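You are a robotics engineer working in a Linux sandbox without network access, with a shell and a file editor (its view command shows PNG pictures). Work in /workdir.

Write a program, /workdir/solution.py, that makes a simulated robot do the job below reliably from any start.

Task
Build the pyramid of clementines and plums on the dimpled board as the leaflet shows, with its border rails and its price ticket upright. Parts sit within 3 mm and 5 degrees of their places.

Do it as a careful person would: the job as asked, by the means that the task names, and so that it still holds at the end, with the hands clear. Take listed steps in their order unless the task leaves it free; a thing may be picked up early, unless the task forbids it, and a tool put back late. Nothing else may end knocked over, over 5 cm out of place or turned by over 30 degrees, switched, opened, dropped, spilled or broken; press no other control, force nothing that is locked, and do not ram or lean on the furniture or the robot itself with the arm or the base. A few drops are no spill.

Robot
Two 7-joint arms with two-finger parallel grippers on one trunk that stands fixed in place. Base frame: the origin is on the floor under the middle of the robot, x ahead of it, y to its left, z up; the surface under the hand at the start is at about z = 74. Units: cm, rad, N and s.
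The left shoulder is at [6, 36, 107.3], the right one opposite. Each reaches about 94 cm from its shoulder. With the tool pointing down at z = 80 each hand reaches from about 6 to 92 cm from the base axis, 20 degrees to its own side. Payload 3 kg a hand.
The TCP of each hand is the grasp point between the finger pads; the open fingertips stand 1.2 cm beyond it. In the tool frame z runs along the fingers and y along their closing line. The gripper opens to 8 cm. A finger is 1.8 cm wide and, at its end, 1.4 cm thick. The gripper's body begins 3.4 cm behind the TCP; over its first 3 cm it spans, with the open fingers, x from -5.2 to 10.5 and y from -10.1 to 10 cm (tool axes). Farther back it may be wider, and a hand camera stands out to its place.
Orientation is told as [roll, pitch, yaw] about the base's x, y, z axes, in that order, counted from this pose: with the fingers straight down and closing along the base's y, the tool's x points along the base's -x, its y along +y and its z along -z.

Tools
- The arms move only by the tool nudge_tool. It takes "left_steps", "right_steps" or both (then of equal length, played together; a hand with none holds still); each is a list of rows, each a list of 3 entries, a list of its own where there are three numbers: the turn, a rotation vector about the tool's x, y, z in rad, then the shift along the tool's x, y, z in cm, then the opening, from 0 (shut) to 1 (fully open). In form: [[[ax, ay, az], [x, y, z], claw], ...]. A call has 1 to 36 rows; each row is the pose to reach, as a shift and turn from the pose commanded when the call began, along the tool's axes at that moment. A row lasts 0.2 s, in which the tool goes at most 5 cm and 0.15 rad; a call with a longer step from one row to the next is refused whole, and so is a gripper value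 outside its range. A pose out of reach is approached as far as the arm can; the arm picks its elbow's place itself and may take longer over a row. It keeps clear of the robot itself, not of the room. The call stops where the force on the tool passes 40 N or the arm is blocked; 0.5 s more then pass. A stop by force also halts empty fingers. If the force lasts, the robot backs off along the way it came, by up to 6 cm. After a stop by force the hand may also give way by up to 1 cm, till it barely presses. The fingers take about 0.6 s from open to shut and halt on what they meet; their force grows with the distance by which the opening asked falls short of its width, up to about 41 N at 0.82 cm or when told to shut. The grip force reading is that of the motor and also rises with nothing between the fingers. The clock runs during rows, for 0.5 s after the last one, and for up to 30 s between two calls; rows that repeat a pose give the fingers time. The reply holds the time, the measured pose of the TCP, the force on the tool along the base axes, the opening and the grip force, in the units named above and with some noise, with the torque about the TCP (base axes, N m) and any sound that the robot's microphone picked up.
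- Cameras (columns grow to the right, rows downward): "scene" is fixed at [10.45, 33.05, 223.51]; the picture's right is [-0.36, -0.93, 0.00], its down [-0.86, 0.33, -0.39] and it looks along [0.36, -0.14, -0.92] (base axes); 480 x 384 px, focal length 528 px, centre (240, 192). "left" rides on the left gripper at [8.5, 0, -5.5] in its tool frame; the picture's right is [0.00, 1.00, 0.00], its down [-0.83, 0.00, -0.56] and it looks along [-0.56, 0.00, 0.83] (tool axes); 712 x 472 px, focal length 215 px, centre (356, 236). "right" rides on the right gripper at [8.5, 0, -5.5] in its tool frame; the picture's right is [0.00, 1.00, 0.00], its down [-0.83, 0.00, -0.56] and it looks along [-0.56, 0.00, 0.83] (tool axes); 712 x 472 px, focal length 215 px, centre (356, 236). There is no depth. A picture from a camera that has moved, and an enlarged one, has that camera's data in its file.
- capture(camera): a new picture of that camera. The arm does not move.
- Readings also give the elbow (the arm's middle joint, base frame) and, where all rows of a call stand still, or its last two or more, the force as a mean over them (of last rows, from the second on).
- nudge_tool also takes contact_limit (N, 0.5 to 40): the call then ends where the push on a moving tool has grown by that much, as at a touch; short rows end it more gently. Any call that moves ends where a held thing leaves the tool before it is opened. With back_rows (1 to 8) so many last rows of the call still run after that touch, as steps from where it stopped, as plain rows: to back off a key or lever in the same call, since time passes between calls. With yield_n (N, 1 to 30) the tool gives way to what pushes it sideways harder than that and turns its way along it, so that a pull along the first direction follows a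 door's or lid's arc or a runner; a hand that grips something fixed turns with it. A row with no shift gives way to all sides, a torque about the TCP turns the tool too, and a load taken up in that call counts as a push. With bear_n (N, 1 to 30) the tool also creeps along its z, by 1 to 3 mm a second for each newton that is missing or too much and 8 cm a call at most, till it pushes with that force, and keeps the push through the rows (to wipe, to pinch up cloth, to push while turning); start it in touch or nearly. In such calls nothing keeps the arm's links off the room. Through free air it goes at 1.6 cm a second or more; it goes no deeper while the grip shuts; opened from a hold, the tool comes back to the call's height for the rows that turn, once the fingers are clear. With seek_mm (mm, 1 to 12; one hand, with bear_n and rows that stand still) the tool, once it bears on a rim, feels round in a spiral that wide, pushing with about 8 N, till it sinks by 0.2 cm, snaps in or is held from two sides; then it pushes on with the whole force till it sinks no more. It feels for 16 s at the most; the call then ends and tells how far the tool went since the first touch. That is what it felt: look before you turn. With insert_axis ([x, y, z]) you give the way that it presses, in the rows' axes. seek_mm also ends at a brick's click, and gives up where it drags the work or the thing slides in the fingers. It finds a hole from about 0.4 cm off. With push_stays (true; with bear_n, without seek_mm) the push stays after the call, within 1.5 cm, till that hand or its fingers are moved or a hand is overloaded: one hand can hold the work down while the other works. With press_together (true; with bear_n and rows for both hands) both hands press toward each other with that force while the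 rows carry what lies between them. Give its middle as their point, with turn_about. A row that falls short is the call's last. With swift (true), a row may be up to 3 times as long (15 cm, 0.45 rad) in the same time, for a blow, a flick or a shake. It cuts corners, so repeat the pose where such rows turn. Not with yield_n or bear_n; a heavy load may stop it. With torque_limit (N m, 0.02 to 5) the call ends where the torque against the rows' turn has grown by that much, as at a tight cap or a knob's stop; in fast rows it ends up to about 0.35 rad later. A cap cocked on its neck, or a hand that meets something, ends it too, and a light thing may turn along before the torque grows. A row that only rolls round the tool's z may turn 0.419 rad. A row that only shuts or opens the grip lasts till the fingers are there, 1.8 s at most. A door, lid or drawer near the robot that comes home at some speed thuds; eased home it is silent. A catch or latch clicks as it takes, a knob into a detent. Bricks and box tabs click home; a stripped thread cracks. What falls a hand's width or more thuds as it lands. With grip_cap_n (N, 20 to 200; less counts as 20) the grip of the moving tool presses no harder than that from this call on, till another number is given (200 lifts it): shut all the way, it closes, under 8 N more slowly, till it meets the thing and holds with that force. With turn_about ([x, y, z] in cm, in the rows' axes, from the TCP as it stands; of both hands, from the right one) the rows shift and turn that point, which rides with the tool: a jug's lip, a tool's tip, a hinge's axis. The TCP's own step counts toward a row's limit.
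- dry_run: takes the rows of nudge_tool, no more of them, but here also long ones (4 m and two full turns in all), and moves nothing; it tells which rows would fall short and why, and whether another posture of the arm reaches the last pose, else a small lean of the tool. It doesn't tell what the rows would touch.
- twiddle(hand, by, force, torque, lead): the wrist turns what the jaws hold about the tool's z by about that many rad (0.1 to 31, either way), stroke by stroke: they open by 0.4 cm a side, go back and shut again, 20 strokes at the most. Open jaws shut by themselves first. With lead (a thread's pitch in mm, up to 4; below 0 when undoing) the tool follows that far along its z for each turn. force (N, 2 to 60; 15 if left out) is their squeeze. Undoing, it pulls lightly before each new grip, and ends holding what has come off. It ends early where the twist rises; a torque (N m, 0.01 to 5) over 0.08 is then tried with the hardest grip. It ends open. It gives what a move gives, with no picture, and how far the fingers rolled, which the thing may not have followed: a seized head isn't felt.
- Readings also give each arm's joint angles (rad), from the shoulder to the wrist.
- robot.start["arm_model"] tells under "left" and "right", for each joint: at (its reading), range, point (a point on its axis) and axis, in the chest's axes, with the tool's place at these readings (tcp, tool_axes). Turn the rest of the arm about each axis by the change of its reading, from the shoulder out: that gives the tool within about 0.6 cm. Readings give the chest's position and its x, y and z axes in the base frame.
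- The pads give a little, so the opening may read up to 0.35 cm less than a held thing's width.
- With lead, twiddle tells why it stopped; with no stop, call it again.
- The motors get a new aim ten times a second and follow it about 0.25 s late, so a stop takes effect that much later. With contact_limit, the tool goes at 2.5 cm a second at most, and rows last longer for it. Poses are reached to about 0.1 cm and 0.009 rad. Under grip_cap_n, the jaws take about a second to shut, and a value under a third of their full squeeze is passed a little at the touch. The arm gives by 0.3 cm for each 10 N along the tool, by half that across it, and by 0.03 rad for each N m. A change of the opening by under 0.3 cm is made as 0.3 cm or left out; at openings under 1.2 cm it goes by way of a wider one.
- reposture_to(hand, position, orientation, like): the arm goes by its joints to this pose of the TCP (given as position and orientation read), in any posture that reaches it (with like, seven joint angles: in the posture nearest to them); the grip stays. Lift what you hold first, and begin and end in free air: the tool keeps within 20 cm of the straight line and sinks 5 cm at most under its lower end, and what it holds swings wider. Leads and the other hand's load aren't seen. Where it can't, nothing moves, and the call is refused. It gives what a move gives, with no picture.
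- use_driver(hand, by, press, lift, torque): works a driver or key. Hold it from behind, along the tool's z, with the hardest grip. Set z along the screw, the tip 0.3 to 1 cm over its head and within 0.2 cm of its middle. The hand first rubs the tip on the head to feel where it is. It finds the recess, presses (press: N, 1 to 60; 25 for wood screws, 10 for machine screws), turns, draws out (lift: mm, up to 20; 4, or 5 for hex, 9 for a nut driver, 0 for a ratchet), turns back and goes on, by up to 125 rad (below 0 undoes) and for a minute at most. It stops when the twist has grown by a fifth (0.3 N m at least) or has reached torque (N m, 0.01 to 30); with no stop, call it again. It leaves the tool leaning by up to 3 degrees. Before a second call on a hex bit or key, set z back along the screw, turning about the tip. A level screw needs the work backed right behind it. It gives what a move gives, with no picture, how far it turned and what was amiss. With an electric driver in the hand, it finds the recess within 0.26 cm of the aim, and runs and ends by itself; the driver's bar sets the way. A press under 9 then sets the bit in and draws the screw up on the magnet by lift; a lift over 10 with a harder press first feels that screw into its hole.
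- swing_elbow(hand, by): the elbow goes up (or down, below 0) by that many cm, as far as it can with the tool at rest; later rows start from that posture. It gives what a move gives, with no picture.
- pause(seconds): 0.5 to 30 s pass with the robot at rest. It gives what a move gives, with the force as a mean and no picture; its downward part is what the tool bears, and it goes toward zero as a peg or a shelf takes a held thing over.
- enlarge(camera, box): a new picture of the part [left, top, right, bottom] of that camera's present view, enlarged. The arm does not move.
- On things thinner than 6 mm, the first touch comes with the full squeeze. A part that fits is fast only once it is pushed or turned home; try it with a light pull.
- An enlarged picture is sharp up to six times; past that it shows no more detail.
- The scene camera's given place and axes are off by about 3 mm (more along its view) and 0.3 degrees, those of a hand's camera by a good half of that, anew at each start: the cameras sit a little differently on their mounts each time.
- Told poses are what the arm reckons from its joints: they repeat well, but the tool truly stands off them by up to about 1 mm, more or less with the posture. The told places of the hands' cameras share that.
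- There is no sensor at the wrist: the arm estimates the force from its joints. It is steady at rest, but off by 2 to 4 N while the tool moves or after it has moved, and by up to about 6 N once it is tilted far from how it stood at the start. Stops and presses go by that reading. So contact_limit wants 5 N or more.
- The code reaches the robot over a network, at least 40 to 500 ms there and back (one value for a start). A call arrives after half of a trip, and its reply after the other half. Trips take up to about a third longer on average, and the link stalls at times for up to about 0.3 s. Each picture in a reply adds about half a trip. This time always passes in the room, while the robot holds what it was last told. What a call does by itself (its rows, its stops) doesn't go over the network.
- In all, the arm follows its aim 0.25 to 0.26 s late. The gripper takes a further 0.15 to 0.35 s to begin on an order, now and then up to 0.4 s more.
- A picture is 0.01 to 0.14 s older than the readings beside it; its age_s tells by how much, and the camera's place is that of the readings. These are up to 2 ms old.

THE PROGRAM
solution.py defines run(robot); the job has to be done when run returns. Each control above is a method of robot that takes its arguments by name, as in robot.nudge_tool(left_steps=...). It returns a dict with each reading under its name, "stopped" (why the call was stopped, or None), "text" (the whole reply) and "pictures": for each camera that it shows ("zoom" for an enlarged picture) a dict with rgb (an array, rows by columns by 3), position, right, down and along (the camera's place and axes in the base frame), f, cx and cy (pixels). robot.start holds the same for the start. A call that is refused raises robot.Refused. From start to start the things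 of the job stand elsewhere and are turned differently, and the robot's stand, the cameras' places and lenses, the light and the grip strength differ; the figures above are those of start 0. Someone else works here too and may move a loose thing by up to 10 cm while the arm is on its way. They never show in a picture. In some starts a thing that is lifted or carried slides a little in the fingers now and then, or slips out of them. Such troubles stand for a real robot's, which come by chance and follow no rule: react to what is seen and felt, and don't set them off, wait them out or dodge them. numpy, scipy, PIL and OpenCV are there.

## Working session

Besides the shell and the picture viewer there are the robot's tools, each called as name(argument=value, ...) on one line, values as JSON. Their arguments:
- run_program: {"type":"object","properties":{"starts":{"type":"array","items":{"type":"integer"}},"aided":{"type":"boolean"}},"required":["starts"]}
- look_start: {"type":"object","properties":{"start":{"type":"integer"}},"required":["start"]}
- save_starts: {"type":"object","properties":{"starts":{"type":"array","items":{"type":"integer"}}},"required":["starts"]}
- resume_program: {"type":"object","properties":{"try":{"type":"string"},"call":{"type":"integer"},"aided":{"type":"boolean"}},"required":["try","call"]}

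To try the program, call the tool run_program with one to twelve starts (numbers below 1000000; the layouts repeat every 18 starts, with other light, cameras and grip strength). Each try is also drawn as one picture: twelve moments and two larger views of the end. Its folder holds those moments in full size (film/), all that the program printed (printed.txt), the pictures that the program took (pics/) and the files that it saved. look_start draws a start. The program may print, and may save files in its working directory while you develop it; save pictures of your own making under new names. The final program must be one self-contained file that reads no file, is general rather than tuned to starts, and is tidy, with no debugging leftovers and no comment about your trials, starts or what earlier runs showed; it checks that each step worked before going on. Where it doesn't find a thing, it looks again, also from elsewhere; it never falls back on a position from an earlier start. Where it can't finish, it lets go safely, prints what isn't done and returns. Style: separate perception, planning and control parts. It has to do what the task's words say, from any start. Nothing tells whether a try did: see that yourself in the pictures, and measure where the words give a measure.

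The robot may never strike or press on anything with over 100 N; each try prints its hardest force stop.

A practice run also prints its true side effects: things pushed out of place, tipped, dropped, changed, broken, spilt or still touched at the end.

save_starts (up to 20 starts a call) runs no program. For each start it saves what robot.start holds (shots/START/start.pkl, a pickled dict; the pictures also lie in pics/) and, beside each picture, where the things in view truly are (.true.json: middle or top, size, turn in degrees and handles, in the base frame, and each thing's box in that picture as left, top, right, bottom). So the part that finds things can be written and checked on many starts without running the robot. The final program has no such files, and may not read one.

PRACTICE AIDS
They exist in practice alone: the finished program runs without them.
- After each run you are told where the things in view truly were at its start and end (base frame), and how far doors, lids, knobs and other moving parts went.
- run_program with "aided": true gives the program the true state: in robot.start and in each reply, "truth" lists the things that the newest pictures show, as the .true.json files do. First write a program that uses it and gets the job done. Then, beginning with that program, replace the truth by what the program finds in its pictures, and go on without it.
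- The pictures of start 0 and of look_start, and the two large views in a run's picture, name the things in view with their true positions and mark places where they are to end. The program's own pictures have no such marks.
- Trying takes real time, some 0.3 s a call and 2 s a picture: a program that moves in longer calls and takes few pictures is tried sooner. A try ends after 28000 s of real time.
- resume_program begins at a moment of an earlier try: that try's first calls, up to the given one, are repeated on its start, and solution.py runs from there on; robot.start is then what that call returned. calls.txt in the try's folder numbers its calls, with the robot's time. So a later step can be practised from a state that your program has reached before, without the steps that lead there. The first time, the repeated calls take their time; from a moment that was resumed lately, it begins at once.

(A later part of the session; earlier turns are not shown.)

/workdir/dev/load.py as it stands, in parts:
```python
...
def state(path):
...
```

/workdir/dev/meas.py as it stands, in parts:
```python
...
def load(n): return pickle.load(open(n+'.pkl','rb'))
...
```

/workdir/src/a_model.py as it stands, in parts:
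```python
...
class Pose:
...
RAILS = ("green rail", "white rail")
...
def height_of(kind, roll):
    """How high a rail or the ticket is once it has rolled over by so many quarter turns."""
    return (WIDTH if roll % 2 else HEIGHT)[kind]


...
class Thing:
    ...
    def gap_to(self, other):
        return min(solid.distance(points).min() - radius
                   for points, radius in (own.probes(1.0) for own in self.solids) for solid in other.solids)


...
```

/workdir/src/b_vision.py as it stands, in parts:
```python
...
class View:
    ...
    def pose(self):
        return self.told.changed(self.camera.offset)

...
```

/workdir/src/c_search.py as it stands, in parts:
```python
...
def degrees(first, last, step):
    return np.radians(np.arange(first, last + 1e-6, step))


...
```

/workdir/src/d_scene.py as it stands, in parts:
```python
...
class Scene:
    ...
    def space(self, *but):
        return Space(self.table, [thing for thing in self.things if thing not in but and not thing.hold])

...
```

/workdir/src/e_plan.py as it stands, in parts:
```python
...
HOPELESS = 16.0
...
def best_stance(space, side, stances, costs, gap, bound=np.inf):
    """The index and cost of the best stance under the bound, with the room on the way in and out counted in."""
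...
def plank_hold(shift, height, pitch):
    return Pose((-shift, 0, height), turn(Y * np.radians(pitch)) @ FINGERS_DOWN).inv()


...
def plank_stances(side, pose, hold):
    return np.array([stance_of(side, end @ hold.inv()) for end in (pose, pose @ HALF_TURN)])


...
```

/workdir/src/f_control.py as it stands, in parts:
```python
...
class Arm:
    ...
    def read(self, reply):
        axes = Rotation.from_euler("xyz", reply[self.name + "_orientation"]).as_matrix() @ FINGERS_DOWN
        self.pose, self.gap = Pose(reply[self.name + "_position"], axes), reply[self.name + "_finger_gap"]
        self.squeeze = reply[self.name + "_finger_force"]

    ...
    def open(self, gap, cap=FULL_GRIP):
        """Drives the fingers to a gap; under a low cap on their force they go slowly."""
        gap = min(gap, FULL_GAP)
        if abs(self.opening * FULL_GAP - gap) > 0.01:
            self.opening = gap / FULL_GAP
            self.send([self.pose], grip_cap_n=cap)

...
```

```bash
cd /workdir && cat > dev/fallen3.py <<'E'
exec(open('/workdir/dev/load.py').read())
def note(*a): pass
def unpack(d):
    pickle.dump(d,open('/tmp/_c.pkl','wb')); s,_=state('/tmp/_c.pkl')
    return s,s.things[-1],Pose(*d['target']),[Pose(*v) for v in d['vac']]
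CASES=[unpack(d) for d in pickle.load(open('/workdir/dev/noplan.pkl','rb'))]
def anyhold(s,t,*but):
    best=(99,None)
    for side in (-1,1):
        sp=s.space(t,*but)
        for h in height_of(t.kind,t.roll)+np.array([-0.2,0.1,0.4]):
            for sh in (0,2,-2,4,-4,6.5,-6.5):
                st=plank_stances(side,t.pose,plank_hold(sh,h,0))
                for spare in (1.2,0.7):
                    b,c=best_stance(sp,side,st,np.zeros(2),t.width+spare,HOPELESS)
                    if b is not None and c<best[0]: best=(round(c,1),sh,round(h-height_of(t.kind,t.roll),1))
    return best
if __name__=='__main__':
  for k,(s,t,target,vac) in enumerate(CASES):
    near=sorted((o for o in s.things if o is not t),key=t.gap_to)[:2]
    o=near[0]
    print(k,t.kind[0],t.roll,t.pose.p[:2].round(),round(np.degrees(t.pose.yaw)),[(x.kind[:5]+'*'*bool(x.place),round(float(t.gap_to(x)),1)) for x in near],'any',*anyhold(s,t),
          '| nb',*(anyhold(s,o) if o.kind in RAILS and not o.place else ''))
E
OMP_NUM_THREADS=1 python3 dev/fallen3.py | sed "s/'//g"
```

```text
0 g 0 [ 49. -22.] 94 [(white, 0.5), (white, 5.5)] any 5.6 6.5 0.4 | nb 1.8 -4 0.4
1 g 3 [ 44. -17.] 96 [(green, 0.5), (board, 3.3)] any 99 None | nb 15.2 -6.5 0.4
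2 w 3 [ 56. -10.] 142 [(board, 0.4), (white*, 1.2)] any 0.2 -2 0.4 | nb
3 g 0 [ 50. -18.] 88 [(white, 0.8), (board, 4.1)] any 99 None | nb 99 None
4 g 3 [ 49. -19.] 89 [(white, 0.9), (board, 4.9)] any 99 None | nb 99 None
5 w 3 [ 54. -22.] 94 [(white, 0.3), (board, 8.0)] any 99 None | nb 0.0 -6.5 0.4
6 g 0 [ 50. -17.] 84 [(white, 0.4), (board, 3.4)] any 99 None | nb 99 None
7 g 0 [ 47. -15.] 78 [(board, 1.4), (white, 2.0)] any 0.0 0 -0.2 | nb
8 w 3 [ 57. -10.] 142 [(board, 0.6), (white*, 1.4)] any 0.2 -2 0.4 | nb
9 g 0 [68.  3.] 87 [(leafl, 0.2), (plum, 0.2)] any 99 None | nb
10 g 0 [ 42. -19.] 102 [(board, 5.4), (white, 5.4)] any 0.0 0 -0.2 | nb
11 g 0 [ 44. -15.] 95 [(board, 0.7), (green*, 1.5)] any 0.0 0 -0.2 | nb
12 g 0 [ 41. -18.] 102 [(board, 4.3), (green*, 6.5)] any 0.0 0 -0.2 | nb
13 g 0 [ 48. -22.] 100 [(white, 1.5), (board, 2.6)] any 0.0 -2 -0.2 | nb 0.2 -6.5 0.4
14 g 0 [ 43. -20.] 83 [(board, 0.9), (green*, 1.8)] any 0.0 0 -0.2 | nb
15 g 0 [ 41. -25.] 79 [(plum, 4.0), (board, 6.0)] any 0.0 0 -0.2 | nb
16 g 0 [ 43. -28.] 112 [(plum, 3.7), (white, 4.6)] any 0.0 0 -0.2 | nb
17 g 0 [ 40. -23.] 93 [(board, 3.5), (green*, 5.8)] any 0.0 0 -0.2 | nb
18 g 0 [ 44. -25.] 130 [(white, 0.6), (white, 4.5)] any 0.0 0 -0.2 | nb 0.2 -6.5 0.4
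19 g 1 [ 48. -16.] 97 [(white, 0.8), (board, 4.7)] any 99 None | nb 99 None
20 g 0 [ 50. -19.] 93 [(white, 0.6), (plum, 6.3)] any 99 None | nb 99 None
21 g 0 [ 49. -15.] 88 [(white, 0.3), (board, 3.7)] any 12.0 -6.5 0.4 | nb 2.6 -6.5 0.4
22 g 3 [ 48. -14.] 91 [(white, 1.3), (board, 3.3)] any 99 None | nb 2.5 -6.5 0.4
23 g 0 [ 49. -13.] 89 [(white, 0.6), (board, 1.8)] any 99 None | nb 0.6 -6.5 0.4
24 w 2 [ 60. -10.] 72 [(board, 1.6), (plum, 1.9)] any 0.0 0 -0.2 | nb
25 g 1 [ 42. -20.] 92 [(green, 1.2), (white, 8.0)] any 14.0 6.5 0.4 | nb 3.3 -6.5 0.4
26 w 1 [ 58. -19.] 109 [(plum, 0.2), (white, 0.8)] any 4.0 2 0.4 | nb
27 g 3 [ 49. -18.] 93 [(white, 0.3), (white, 4.9)] any 99 None | nb 99 None
28 w 1 [51. -1.] 8 [(board, 0.4), (green*, 1.7)] any 99 None | nb
29 g 0 [34.  4.] 91 [(board, 0.3), (green, 6.1)] any 99 None | nb
30 g 0 [ 39. -32.] 95 [(white, 0.3), (white, 5.6)] any 99 None | nb 1.6 6.5 0.4
31 w 0 [ 45. -32.] 87 [(white, 1.0), (plum, 6.5)] any 99 None | nb 99 None
32 w 0 [53. -1.] 92 [(board, 1.9), (green*, 2.5)] any 99 None | nb
33 w 3 [ 49. -28.] 99 [(plum, 0.7), (plum, 3.2)] any 0.2 2 0.4 | nb
34 w 3 [ 49. -30.] 108 [(plum, 0.8), (plum, 5.4)] any 0.2 2 0.4 | nb
35 w 1 [ 65. -15.] 89 [(white, 0.1), (plum, 3.8)] any 99 None | nb 99 None
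36 g 3 [ 58. -10.] 71 [(white, 0.5), (green, 0.7)] any 2.1 0 0.4 | nb 0.0 0 -0.2
37 g 0 [ 39. -14.] 92 [(white, 0.7), (board, 1.3)] any 0.1 6.5 0.4 | nb 0.4 6.5 0.4
38 g 2 [64. 12.] 87 [(board, 0.2), (leafl, 3.5)] any 99 None | nb
39 g 0 [ 40. -17.] 89 [(white, 0.9), (board, 3.7)] any 99 None | nb 99 None
40 w 3 [50. -5.] -1 [(board, 1.1), (green*, 1.7)] any 99 None | nb
41 g 0 [ 38. -15.] 105 [(white, 0.2), (board, 5.1)] any 0.0 0 -0.2 | nb 0.0 0 -0.2
42 w 0 [ 64. -21.] 86 [(white, 1.2), (board, 4.4)] any 99 None | nb 99 None
43 g 1 [ 57. -21.] 90 [(white, 1.9), (board, 4.4)] any 15.1 6.5 0.4 | nb 2.6 6.5 -0.2
44 g 3 [ 58. -22.] 89 [(white, 1.0), (board, 5.7)] any 99 None | nb 99 None
45 g 1 [ 54. -19.] 91 [(green, 0.8), (board, 3.1)] any 99 None | nb 99 None
46 g 1 [ 58. -19.] 85 [(white, 0.3), (board, 2.4)] any 99 None | nb 0.2 6.5 0.4
47 g 2 [ 54. -31.] 94 [(white, 0.8), (board, 4.0)] any 99 None | nb 99 None
48 g 3 [ 55. -33.] 94 [(white, 0.2), (white, 4.8)] any 99 None | nb 99 None
49 g 3 [ 58. -21.] 91 [(white, 1.4), (white, 5.4)] any 99 None | nb 99 None
50 w 2 [ 63. -18.] 89 [(white, 1.0), (board, 4.0)] any 99 None | nb 0.8 6.5 0.4
51 g 0 [ 59. -16.] 92 [(white, 1.3), (board, 2.0)] any 0.0 -6.5 -0.2 | nb 2.0 4 0.4
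52 g 3 [ 59. -18.] 89 [(white, 0.6), (green, 3.6)] any 99 None | nb 99 None
53 w 3 [ 62. -22.] 89 [(white, 1.4), (plum, 7.7)] any 99 None | nb 99 None
54 g 3 [ 55. -22.] 99 [(green, 1.2), (white, 3.4)] any 99 None | nb 0.5 6.5 -0.2
55 g 3 [ 58. -19.] 79 [(white, 0.5), (green, 0.8)] any 0.6 2 0.4 | nb 2.4 -2 0.1
56 g 0 [ 56. -22.] 102 [(white, 2.8), (white, 6.7)] any 0.0 0 -0.2 | nb 2.1 6.5 0.4
57 w 3 [67. -7.] 168 [(board, 0.9), (leafl, 1.8)] any 0.2 -6.5 0.4 | nb
58 w 1 [ 66. -22.] 85 [(plum, 4.6), (plum, 5.2)] any 0.2 -6.5 0.4 | nb
59 g 1 [ 55. -22.] 100 [(green, 1.0), (white, 3.7)] any 99 None | nb 4.8 6.5 -0.2
60 g 0 [ 38. -14.] 80 [(board, 0.6), (white, 2.4)] any 0.0 0 -0.2 | nb
61 g 0 [ 40. -17.] 81 [(white, 0.1), (board, 3.6)] any 99 None | nb 99 None
62 g 0 [ 49. -15.] 73 [(white, 0.1), (white, 1.0)] any 1.0 6.5 0.4 | nb 0.0 6.5 -0.2
63 g 1 [ 59. -23.] 88 [(white, 0.5), (white, 5.9)] any 99 None | nb 99 None
64 g 1 [ 54. -18.] 94 [(green, 0.5), (board, 2.4)] any 99 None | nb 99 None
65 w 3 [57. -8.] 177 [(white, 0.2), (board, 1.1)] any 99 None | nb 0.0 0 -0.2
66 g 0 [ 59. -20.] 87 [(white, 0.6), (board, 4.0)] any 99 None | nb 99 None
67 g 1 [ 54. -21.] 82 [(green, 0.2), (white, 4.1)] any 99 None | nb 12.2 6.5 0.4
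68 w 0 [59. -5.] -10 [(board, 0.6), (green*, 1.2)] any 99 None | nb
69 w 2 [60. -5.] -9 [(board, 1.0), (green*, 1.6)] any 99 None | nb
70 g 0 [ 69. -34.] 88 [(white, 1.4), (board, 3.6)] any 13.3 6.5 0.4 | nb 14.5 -6.5 0.4
71 g 0 [ 61. -34.] 114 [(white, 1.0), (board, 4.7)] any 0.0 0 -0.2 | nb 0.0 0 -0.2
72 g 0 [ 67. -32.] 70 [(white, 0.4), (board, 2.4)] any 0.0 0 -0.2 | nb 0.0 0 -0.2
73 g 1 [ 48. -17.] 84 [(white, 0.9), (green, 1.0)] any 99 None | nb 0.2 6.5 -0.2
74 g 1 [ 47. -17.] 96 [(green, 1.3), (white, 1.6)] any 99 None | nb 1.0 6.5 -0.2
```

```bash
cd /workdir && sed -n '/^def plan_pull/,$p' src/e_plan.py; sed -n '/^def tray_share/,$p' src/c_search.py; sed -n '/^def finger_solids/,/^WRIST_BACK/p' src/a_model.py; sed -n 150,200p src/a_model.py; sed -n 157,178p src/d_scene.py; sed -n 30,58p src/d_scene.py
```

```text
def plan_pull(table, leaflet, board, places, limit):
    """The shift of the board away from the leaflet that gives the hand room at those of the places that need it."""
    space, away = Space(table, [leaflet]), -leaflet.pose.R[:, 0]
    pulls = np.arange(0, max(limit, 0) + 0.01, 0.1)
    costs = 0.1 * pulls + 0.5 * (pulls > 0)
    for place in (place for place in places if place.kind not in FRUITS):
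        options = [space.crowding(side, moved(stance, np.outer(pulls, away)), WIDTH[place.kind] + 0.8)
                   for side in (1, -1) for stance in plank_stances(side, board.pose @ place.pose, plank_holds(place.kind)[0][0])]
        costs += np.min(options, axis=0)
    return away * pulls[np.argmin(costs)]


def roomier_pose(space, side, ticket, holder):
    """The pose, a short pull and a slight turn away, in which the ticket would be easiest to take."""
    def free(pose):
        return all(Thing("holder", pose @ ticket.pose.inv() @ holder.pose).gap_to(other) > min(holder.gap_to(other), 1.0) - 0.2
                   for other in space.things)

    def cost(pose):
        holds = plank_holds("ticket")
        stances = np.concatenate([plank_stances(side, pose, hold) for hold, _ in holds])
        costs = np.repeat([price for _, price in holds], 2) + 0.1 * norm(pose.p - ticket.pose.p)
        return best_stance(space, side, stances, costs, 1.5)[1] + abs(wrap(pose.yaw - ticket.pose.yaw))

    poses = [ticket.pose.shifted(turn(Z * way) @ space.leaflet.pose.R[:, 0] * pull) @ Pose.level(0, 0, 0, angle)
             for way in degrees(90, 270, 30) for pull in (2.0, LONGEST_PULL - 0.4) for angle in degrees(-22, 22, 11)]
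    return min(filter(free, poses), key=cost, default=ticket.pose)


def plan_swivel(space, side, ticket, holder, bias):
    """The hand is too wide for a ticket that stands close along the wall or half behind the leaflet.  Shut askew on it,
    or on its very end, the fingers can draw it with its holder to where there is room.  The space is that without the two."""
    end, crowded = roomier_pose(space, side, ticket, holder), Space(space.table, space.things + [ticket])
    grips = [(shift, pitch, degrees(-70, 70, 10), 6.5) for shift in (0, -2, 2) for pitch in (0, -7, 7, -15, 15, -30, 30)]
    grips += [(shift, pitch, degrees(-10, 10, 10), 2.4) for shift in (-3.1, 3.1) for pitch in range(-40, 41, 8)]
    move = None
    for (shift, pitch, skews, gap), flip in itertools.product(grips, (Pose(), HALF_TURN)):
        hold = plank_hold(shift, TICKET_TOP - 0.3, pitch)
        straight, last = ticket.pose @ flip @ hold.inv(), stance_of(side, end @ flip @ hold.inv())
        stances = np.array([stance_of(side, Pose(straight.p, turn(Z * skew) @ straight.R)) for skew in skews])
        load = [solid.placed(hold @ flip @ ticket.pose.inv()) for solid in holder.solids]
        room = np.min([space.gaps(side, stances + share * (last - stances), 1.0, load, space.obstacles[1:]).min(1)
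                       for share in (0, 0.3, 0.6, 1)], axis=0)
        costs = crowding_of(room / 1.2) + strain(side, last[None]) + np.abs(stances[:, 3] - last[3]) + abs(pitch) / 30
        best, cost = best_stance(crowded, side, stances, costs + bias(stances), gap, move.cost if move else HOPELESS)
        if best is not None:
            move = Move(stances[best], [moved(stances[best], Z * APPROACH)], gap, hold, cost, last)
    return move


def plan_slide(space, side, ticket, on_tray, bias):
    """A flat ticket that is propped up or lies in a corner is drawn, under the tips of the shut fingers, to where it lies
    level with room around it.  It cannot be drawn up onto a tray that it does not lean on.  The space is that without it."""
    start, hold = ticket.pose.levelled(), plank_holds("ticket", ticket.roll)[0][0]
    outline, around = (np.insert(patch(both(TICKET_HALF[0] + margin / 4), both(TICKET_TOP / 2 + margin), 0.5), 2, 0, axis=1)
                       for margin in (0, 2.0))
    on_table = ticket.pose.out(outline)[:, 2].max() < TABLE_Z + TRAY_TOP / 2

    def room(points):
        points = points * [1, 1, 0] + Z * (TABLE_Z + 0.8)
        return np.array([solid.distance(points).min() for solid, _ in space.obstacles[1:]])

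    def cost(shift):
        way = np.concatenate([start.out(outline) + share * shift for share in (0.25, 0.5, 0.75, 1)])
        squeeze = np.minimum(room(start.out(outline)), 0.5) - room(way)
        share = on_tray(start.out(around) + shift)
        if squeeze.max() > 0.3 or on_table and on_tray(way) > 0.1 or space.table.pose.into(way)[:, 0].min() < -TABLE_HALF[0]:
            return np.inf
        end = Pose((*(start.p + shift)[:2], TABLE_Z + round(share) * TRAY_TOP + SKIM), start.R)
        grip = best_stance(space, side, plank_stances(side, end, hold), np.zeros(2), TICKET_TOP + 2.0)[1]
        return min(grip, 2 * HOPELESS) + 40 * min(share, 1 - share) + 0.15 * norm(shift)

    shift = min((turn(Z * way) @ X * distance for way in degrees(0, 330, 30) for distance in (2.5, 5, 7.5, 10)), key=cost)
    rows = attitudes(0.0, (12, 24), 8)
    stances = round_stances(ticket.pose.out(Z * ticket.height) + 1.2 * unit(shift), rows, Z * FINGER_TIP)
    costs = 3 * norm(rows[:, 1:]) + bias(stances) + space.crowding(side, moved(stances, shift + Z * 2 * SKIM), 0.0)
    best, _ = best_stance(space, side, moved(stances, Z * 2 * SKIM), costs, 0.0, HOPELESS)
    if best is None or np.isinf(cost(shift)):
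        return None
    return Move(stances[best], [moved(stances[best], Z * APPROACH)], 0.0, None, 0.0, moved(stances[best], shift))
def tray_share(view, points, things):
    """The share of those points in sight that lie on one of the trays that the fruit came on."""
    points = points * [1, 1, 0] + Z * (TABLE_Z + TRAY_TOP)
    points = points[view.sees(points, solids_of(things))]
    return float(view.shade("tray", view.project(points)[None]).mean()) if len(points) else 0.5
def finger_solids(gap):
    """The fingers in the tool frame: the pad, and the shank that leads outwards from it."""
    parts = []
    for side in (-1, 1):
        inner = gap / 2
        parts.append(Box.span(both(0.9), (side * inner, side * (inner + 1.4)), (-0.6, FINGER_TIP)))
        knee = Pose((0, side * (inner + 1.4), 0.2), turn(X * side * 0.42))
        parts.append(Box.span(both(1.05), (0, -side * 1.1), (-3.7, 0)).placed(knee))
    return parts
# The board's frame: on the table under the middle dimple, x along the slot, y away from the slot.
BOARD_X, BOARD_Y, BOARD_TOP = (-11.2, 11.2), (-13.8, 11.2), 2.2
DIMPLE_PITCH, DIMPLE_R = 5.6, 1.28
PEG_AT, PEG_R, PEG_TOP = 9.4, 0.4, 5.5
SLOT_Y, SLOT_HALF, SLOT_BLOCK_HALF, SLOT_TOP, SLOT_FLOOR = -12.8, (4.07, 0.23), (4.8, 0.8), 3.4, 2.4

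# A rail's, the ticket's and its holder's frame: in the middle of the foot, x along the length.
RAIL_HALF, RAIL_BODY, RAIL_SIDE, RAIL_TOP, HOLE_R = 10.6, 8.3, 1.0, 2.8, 0.46
TICKET_HALF, TICKET_TOP, TICKET_FOOT, TICKET_LEAN = (4.0, 0.17), 5.0, 0.6, 0.1
TEXT_LINES, BLANK_LINES = (2.05, 3.9), (0.6, 1.1, 3.0, 4.7)
HOLDER_HALF, HOLDER_TOP, TRAY_TOP = (5.0, 2.0), 1.5, 1.2

# The leaflet's frame: in the middle of its front foot, x towards the wall.
LEAFLET_HALF, LEAFLET_SLANT, LEAFLET_LEAN, LEAFLET_DEPTH = 21.05, 30.3, np.radians(20), 14.6
LEAFLET_FACE = Pose((0, 0, 0.2), turn(Y * LEAFLET_LEAN))

FRUITS = ("clementine", "plum")
RAILS = ("green rail", "white rail")
WIDTH = {"green rail": 2 * RAIL_SIDE, "white rail": 2 * RAIL_SIDE, "ticket": 2 * TICKET_HALF[1],
         "clementine": 2 * FRUIT_R, "plum": 2 * FRUIT_R}
HEIGHT = {"green rail": RAIL_TOP, "white rail": RAIL_TOP, "ticket": TICKET_TOP}
DIMPLES = DIMPLE_PITCH * np.array(list(itertools.product((-1, 0, 1), repeat=2)), float)
PEGS = PEG_AT * np.array(list(itertools.product((-1, 1), repeat=2)), float)


def both(half):
    return -half, half


def rail_solids(tab):
    return [Box.span(both(RAIL_BODY), both(RAIL_SIDE), (0, RAIL_TOP)), Box.span(both(RAIL_HALF), both(RAIL_SIDE), tab)]


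SOLIDS = {
    "table": [],
    "board": [Box.span(BOARD_X, BOARD_Y, (0, BOARD_TOP)),
              Box.span(both(SLOT_BLOCK_HALF[0]), SLOT_Y + np.array(both(SLOT_BLOCK_HALF[1])), (0, SLOT_TOP))]
    + [Box(Pose((x, y, PEG_TOP / 2)), (PEG_R, PEG_R, PEG_TOP / 2)) for x, y in PEGS],
    "green rail": rail_solids((0, RAIL_TOP / 2)),
    "white rail": rail_solids((RAIL_TOP / 2, RAIL_TOP)),
    "ticket": [Box.span(both(TICKET_HALF[0]), both(TICKET_HALF[1]), (0, TICKET_TOP))],
    "holder": [Box.span(both(HOLDER_HALF[0]), both(HOLDER_HALF[1]), (0, HOLDER_TOP))],
    "leaflet": [Box.span((0, 0.5), both(LEAFLET_HALF), (0, LEAFLET_SLANT)).placed(LEAFLET_FACE),
                Box.span((7.0, LEAFLET_DEPTH), both(13.0), (0, 18.5))],
    "clementine": [Ball((0, 0, 0), FRUIT_R)],
    "plum": [Ball((0, 0, 0), FRUIT_R)],
}


def height_of(kind, roll):
    """How high a rail or the ticket is once it has rolled over by so many quarter turns."""
    def track_loose(self, view, wanted=None, enough=0.7):
        """Brings the loose parts near the camera up to date, and looks for those that are no longer where they were.
        The wanted one has to show enough of its edges."""
        count = len(self.things)
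        for thing in self.loose():
            if thing is wanted or norm(thing.pose.p - view.pose.p) < 28 and in_sight(thing, view, self.things) > 0.7:
                before, fruit = thing.pose, thing.kind in FRUITS
                riders = self.holders_of(thing)
                if thing.flat:
                    support = fit_flat_ticket(thing, [view], self.things)
                else:
                    support = refit(thing, [view], self.things, freedom_of(thing), SIDEWAYS if thing is wanted else [],
                                    (0.9,) + REACHES, riders)
                coloured = not fruit or colour_share(thing, [view], self.things) > 0.6
                if thing is wanted and (support < 0.85 or norm(thing.pose.p - before.p) > 0.5 or not fruit) or support < 0.3 or not coloured: note("  loose", thing.kind, support, coloured, thing.pose.p - before.p)
                if support < (enough if thing is wanted else 0.2 if fruit else 0.4) - 0.2 * len(riders) or not coloured:
                    self.forget(thing)
                elif support < 0.7 and thing is not wanted:
                    carry(thing, riders, before)
        if len(self.things) < count:
            self.discover([view])

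    def missing(self, kind=None):
        kinds = [kind] if kind else PARTS
        return sum(PARTS[k] for k in kinds) - sum(thing.kind in kinds for thing in self.things)

    def on_board(self, thing):
        return self.board.solids[0].distance(thing.pose.p * [1, 1, 0] + Z * TABLE_Z) < 0.5

    def holders_of(self, thing):
        """The holder, if this is the ticket and stands in it."""
        return [holder for holder in self.things if (thing.kind, thing.roll, holder.kind) == ("ticket", 0, "holder")
                and norm(holder.pose.p - thing.pose.p) < 1.5]

    def space(self, *but):
        return Space(self.table, [thing for thing in self.things if thing not in but and not thing.hold])

    def forget(self, thing):
        note("lost", thing.kind, thing.pose.p)
        self.things.remove(thing)
        self.last_seen = thing.pose.p

    def felt_nothing(self, thing):
        """An empty holder can look much like one with the ticket in it, so more is asked of the next sighting."""
        if self.holders_of(thing):
            self.false_tickets += 1
            self.forget(thing)

    def seat(self, thing, place):
        thing.pose, thing.hold, thing.place = self.board.pose @ place.pose, None, place
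```

```bash
cd /workdir && ls && wc -l src/*.py && md5sum bak/final_058.py solution.py && ls runs | tail -20
```

```text
bak
dev
pics
runs
shots
solution.py
src
start0
view
   294 src/a_model.py
   364 src/b_vision.py
   308 src/c_search.py
   205 src/d_scene.py
   465 src/e_plan.py
   100 src/f_control.py
   531 src/g_task.py
  2267 total
bafe47190e0e145ab270726c422546ef  bak/final_058.py
6784e0910e7280d8861f3d87ff3a142c  solution.py
057_start326
057_start329
057_start38
057_start44
057_start47
057_start48
057_start57
058_start321
058_start331
058_start332
058_start333
058_start334
058_start335
058_start336
058_start337
058_start338
058_start339
058_start340
058_start38
059_start336
```

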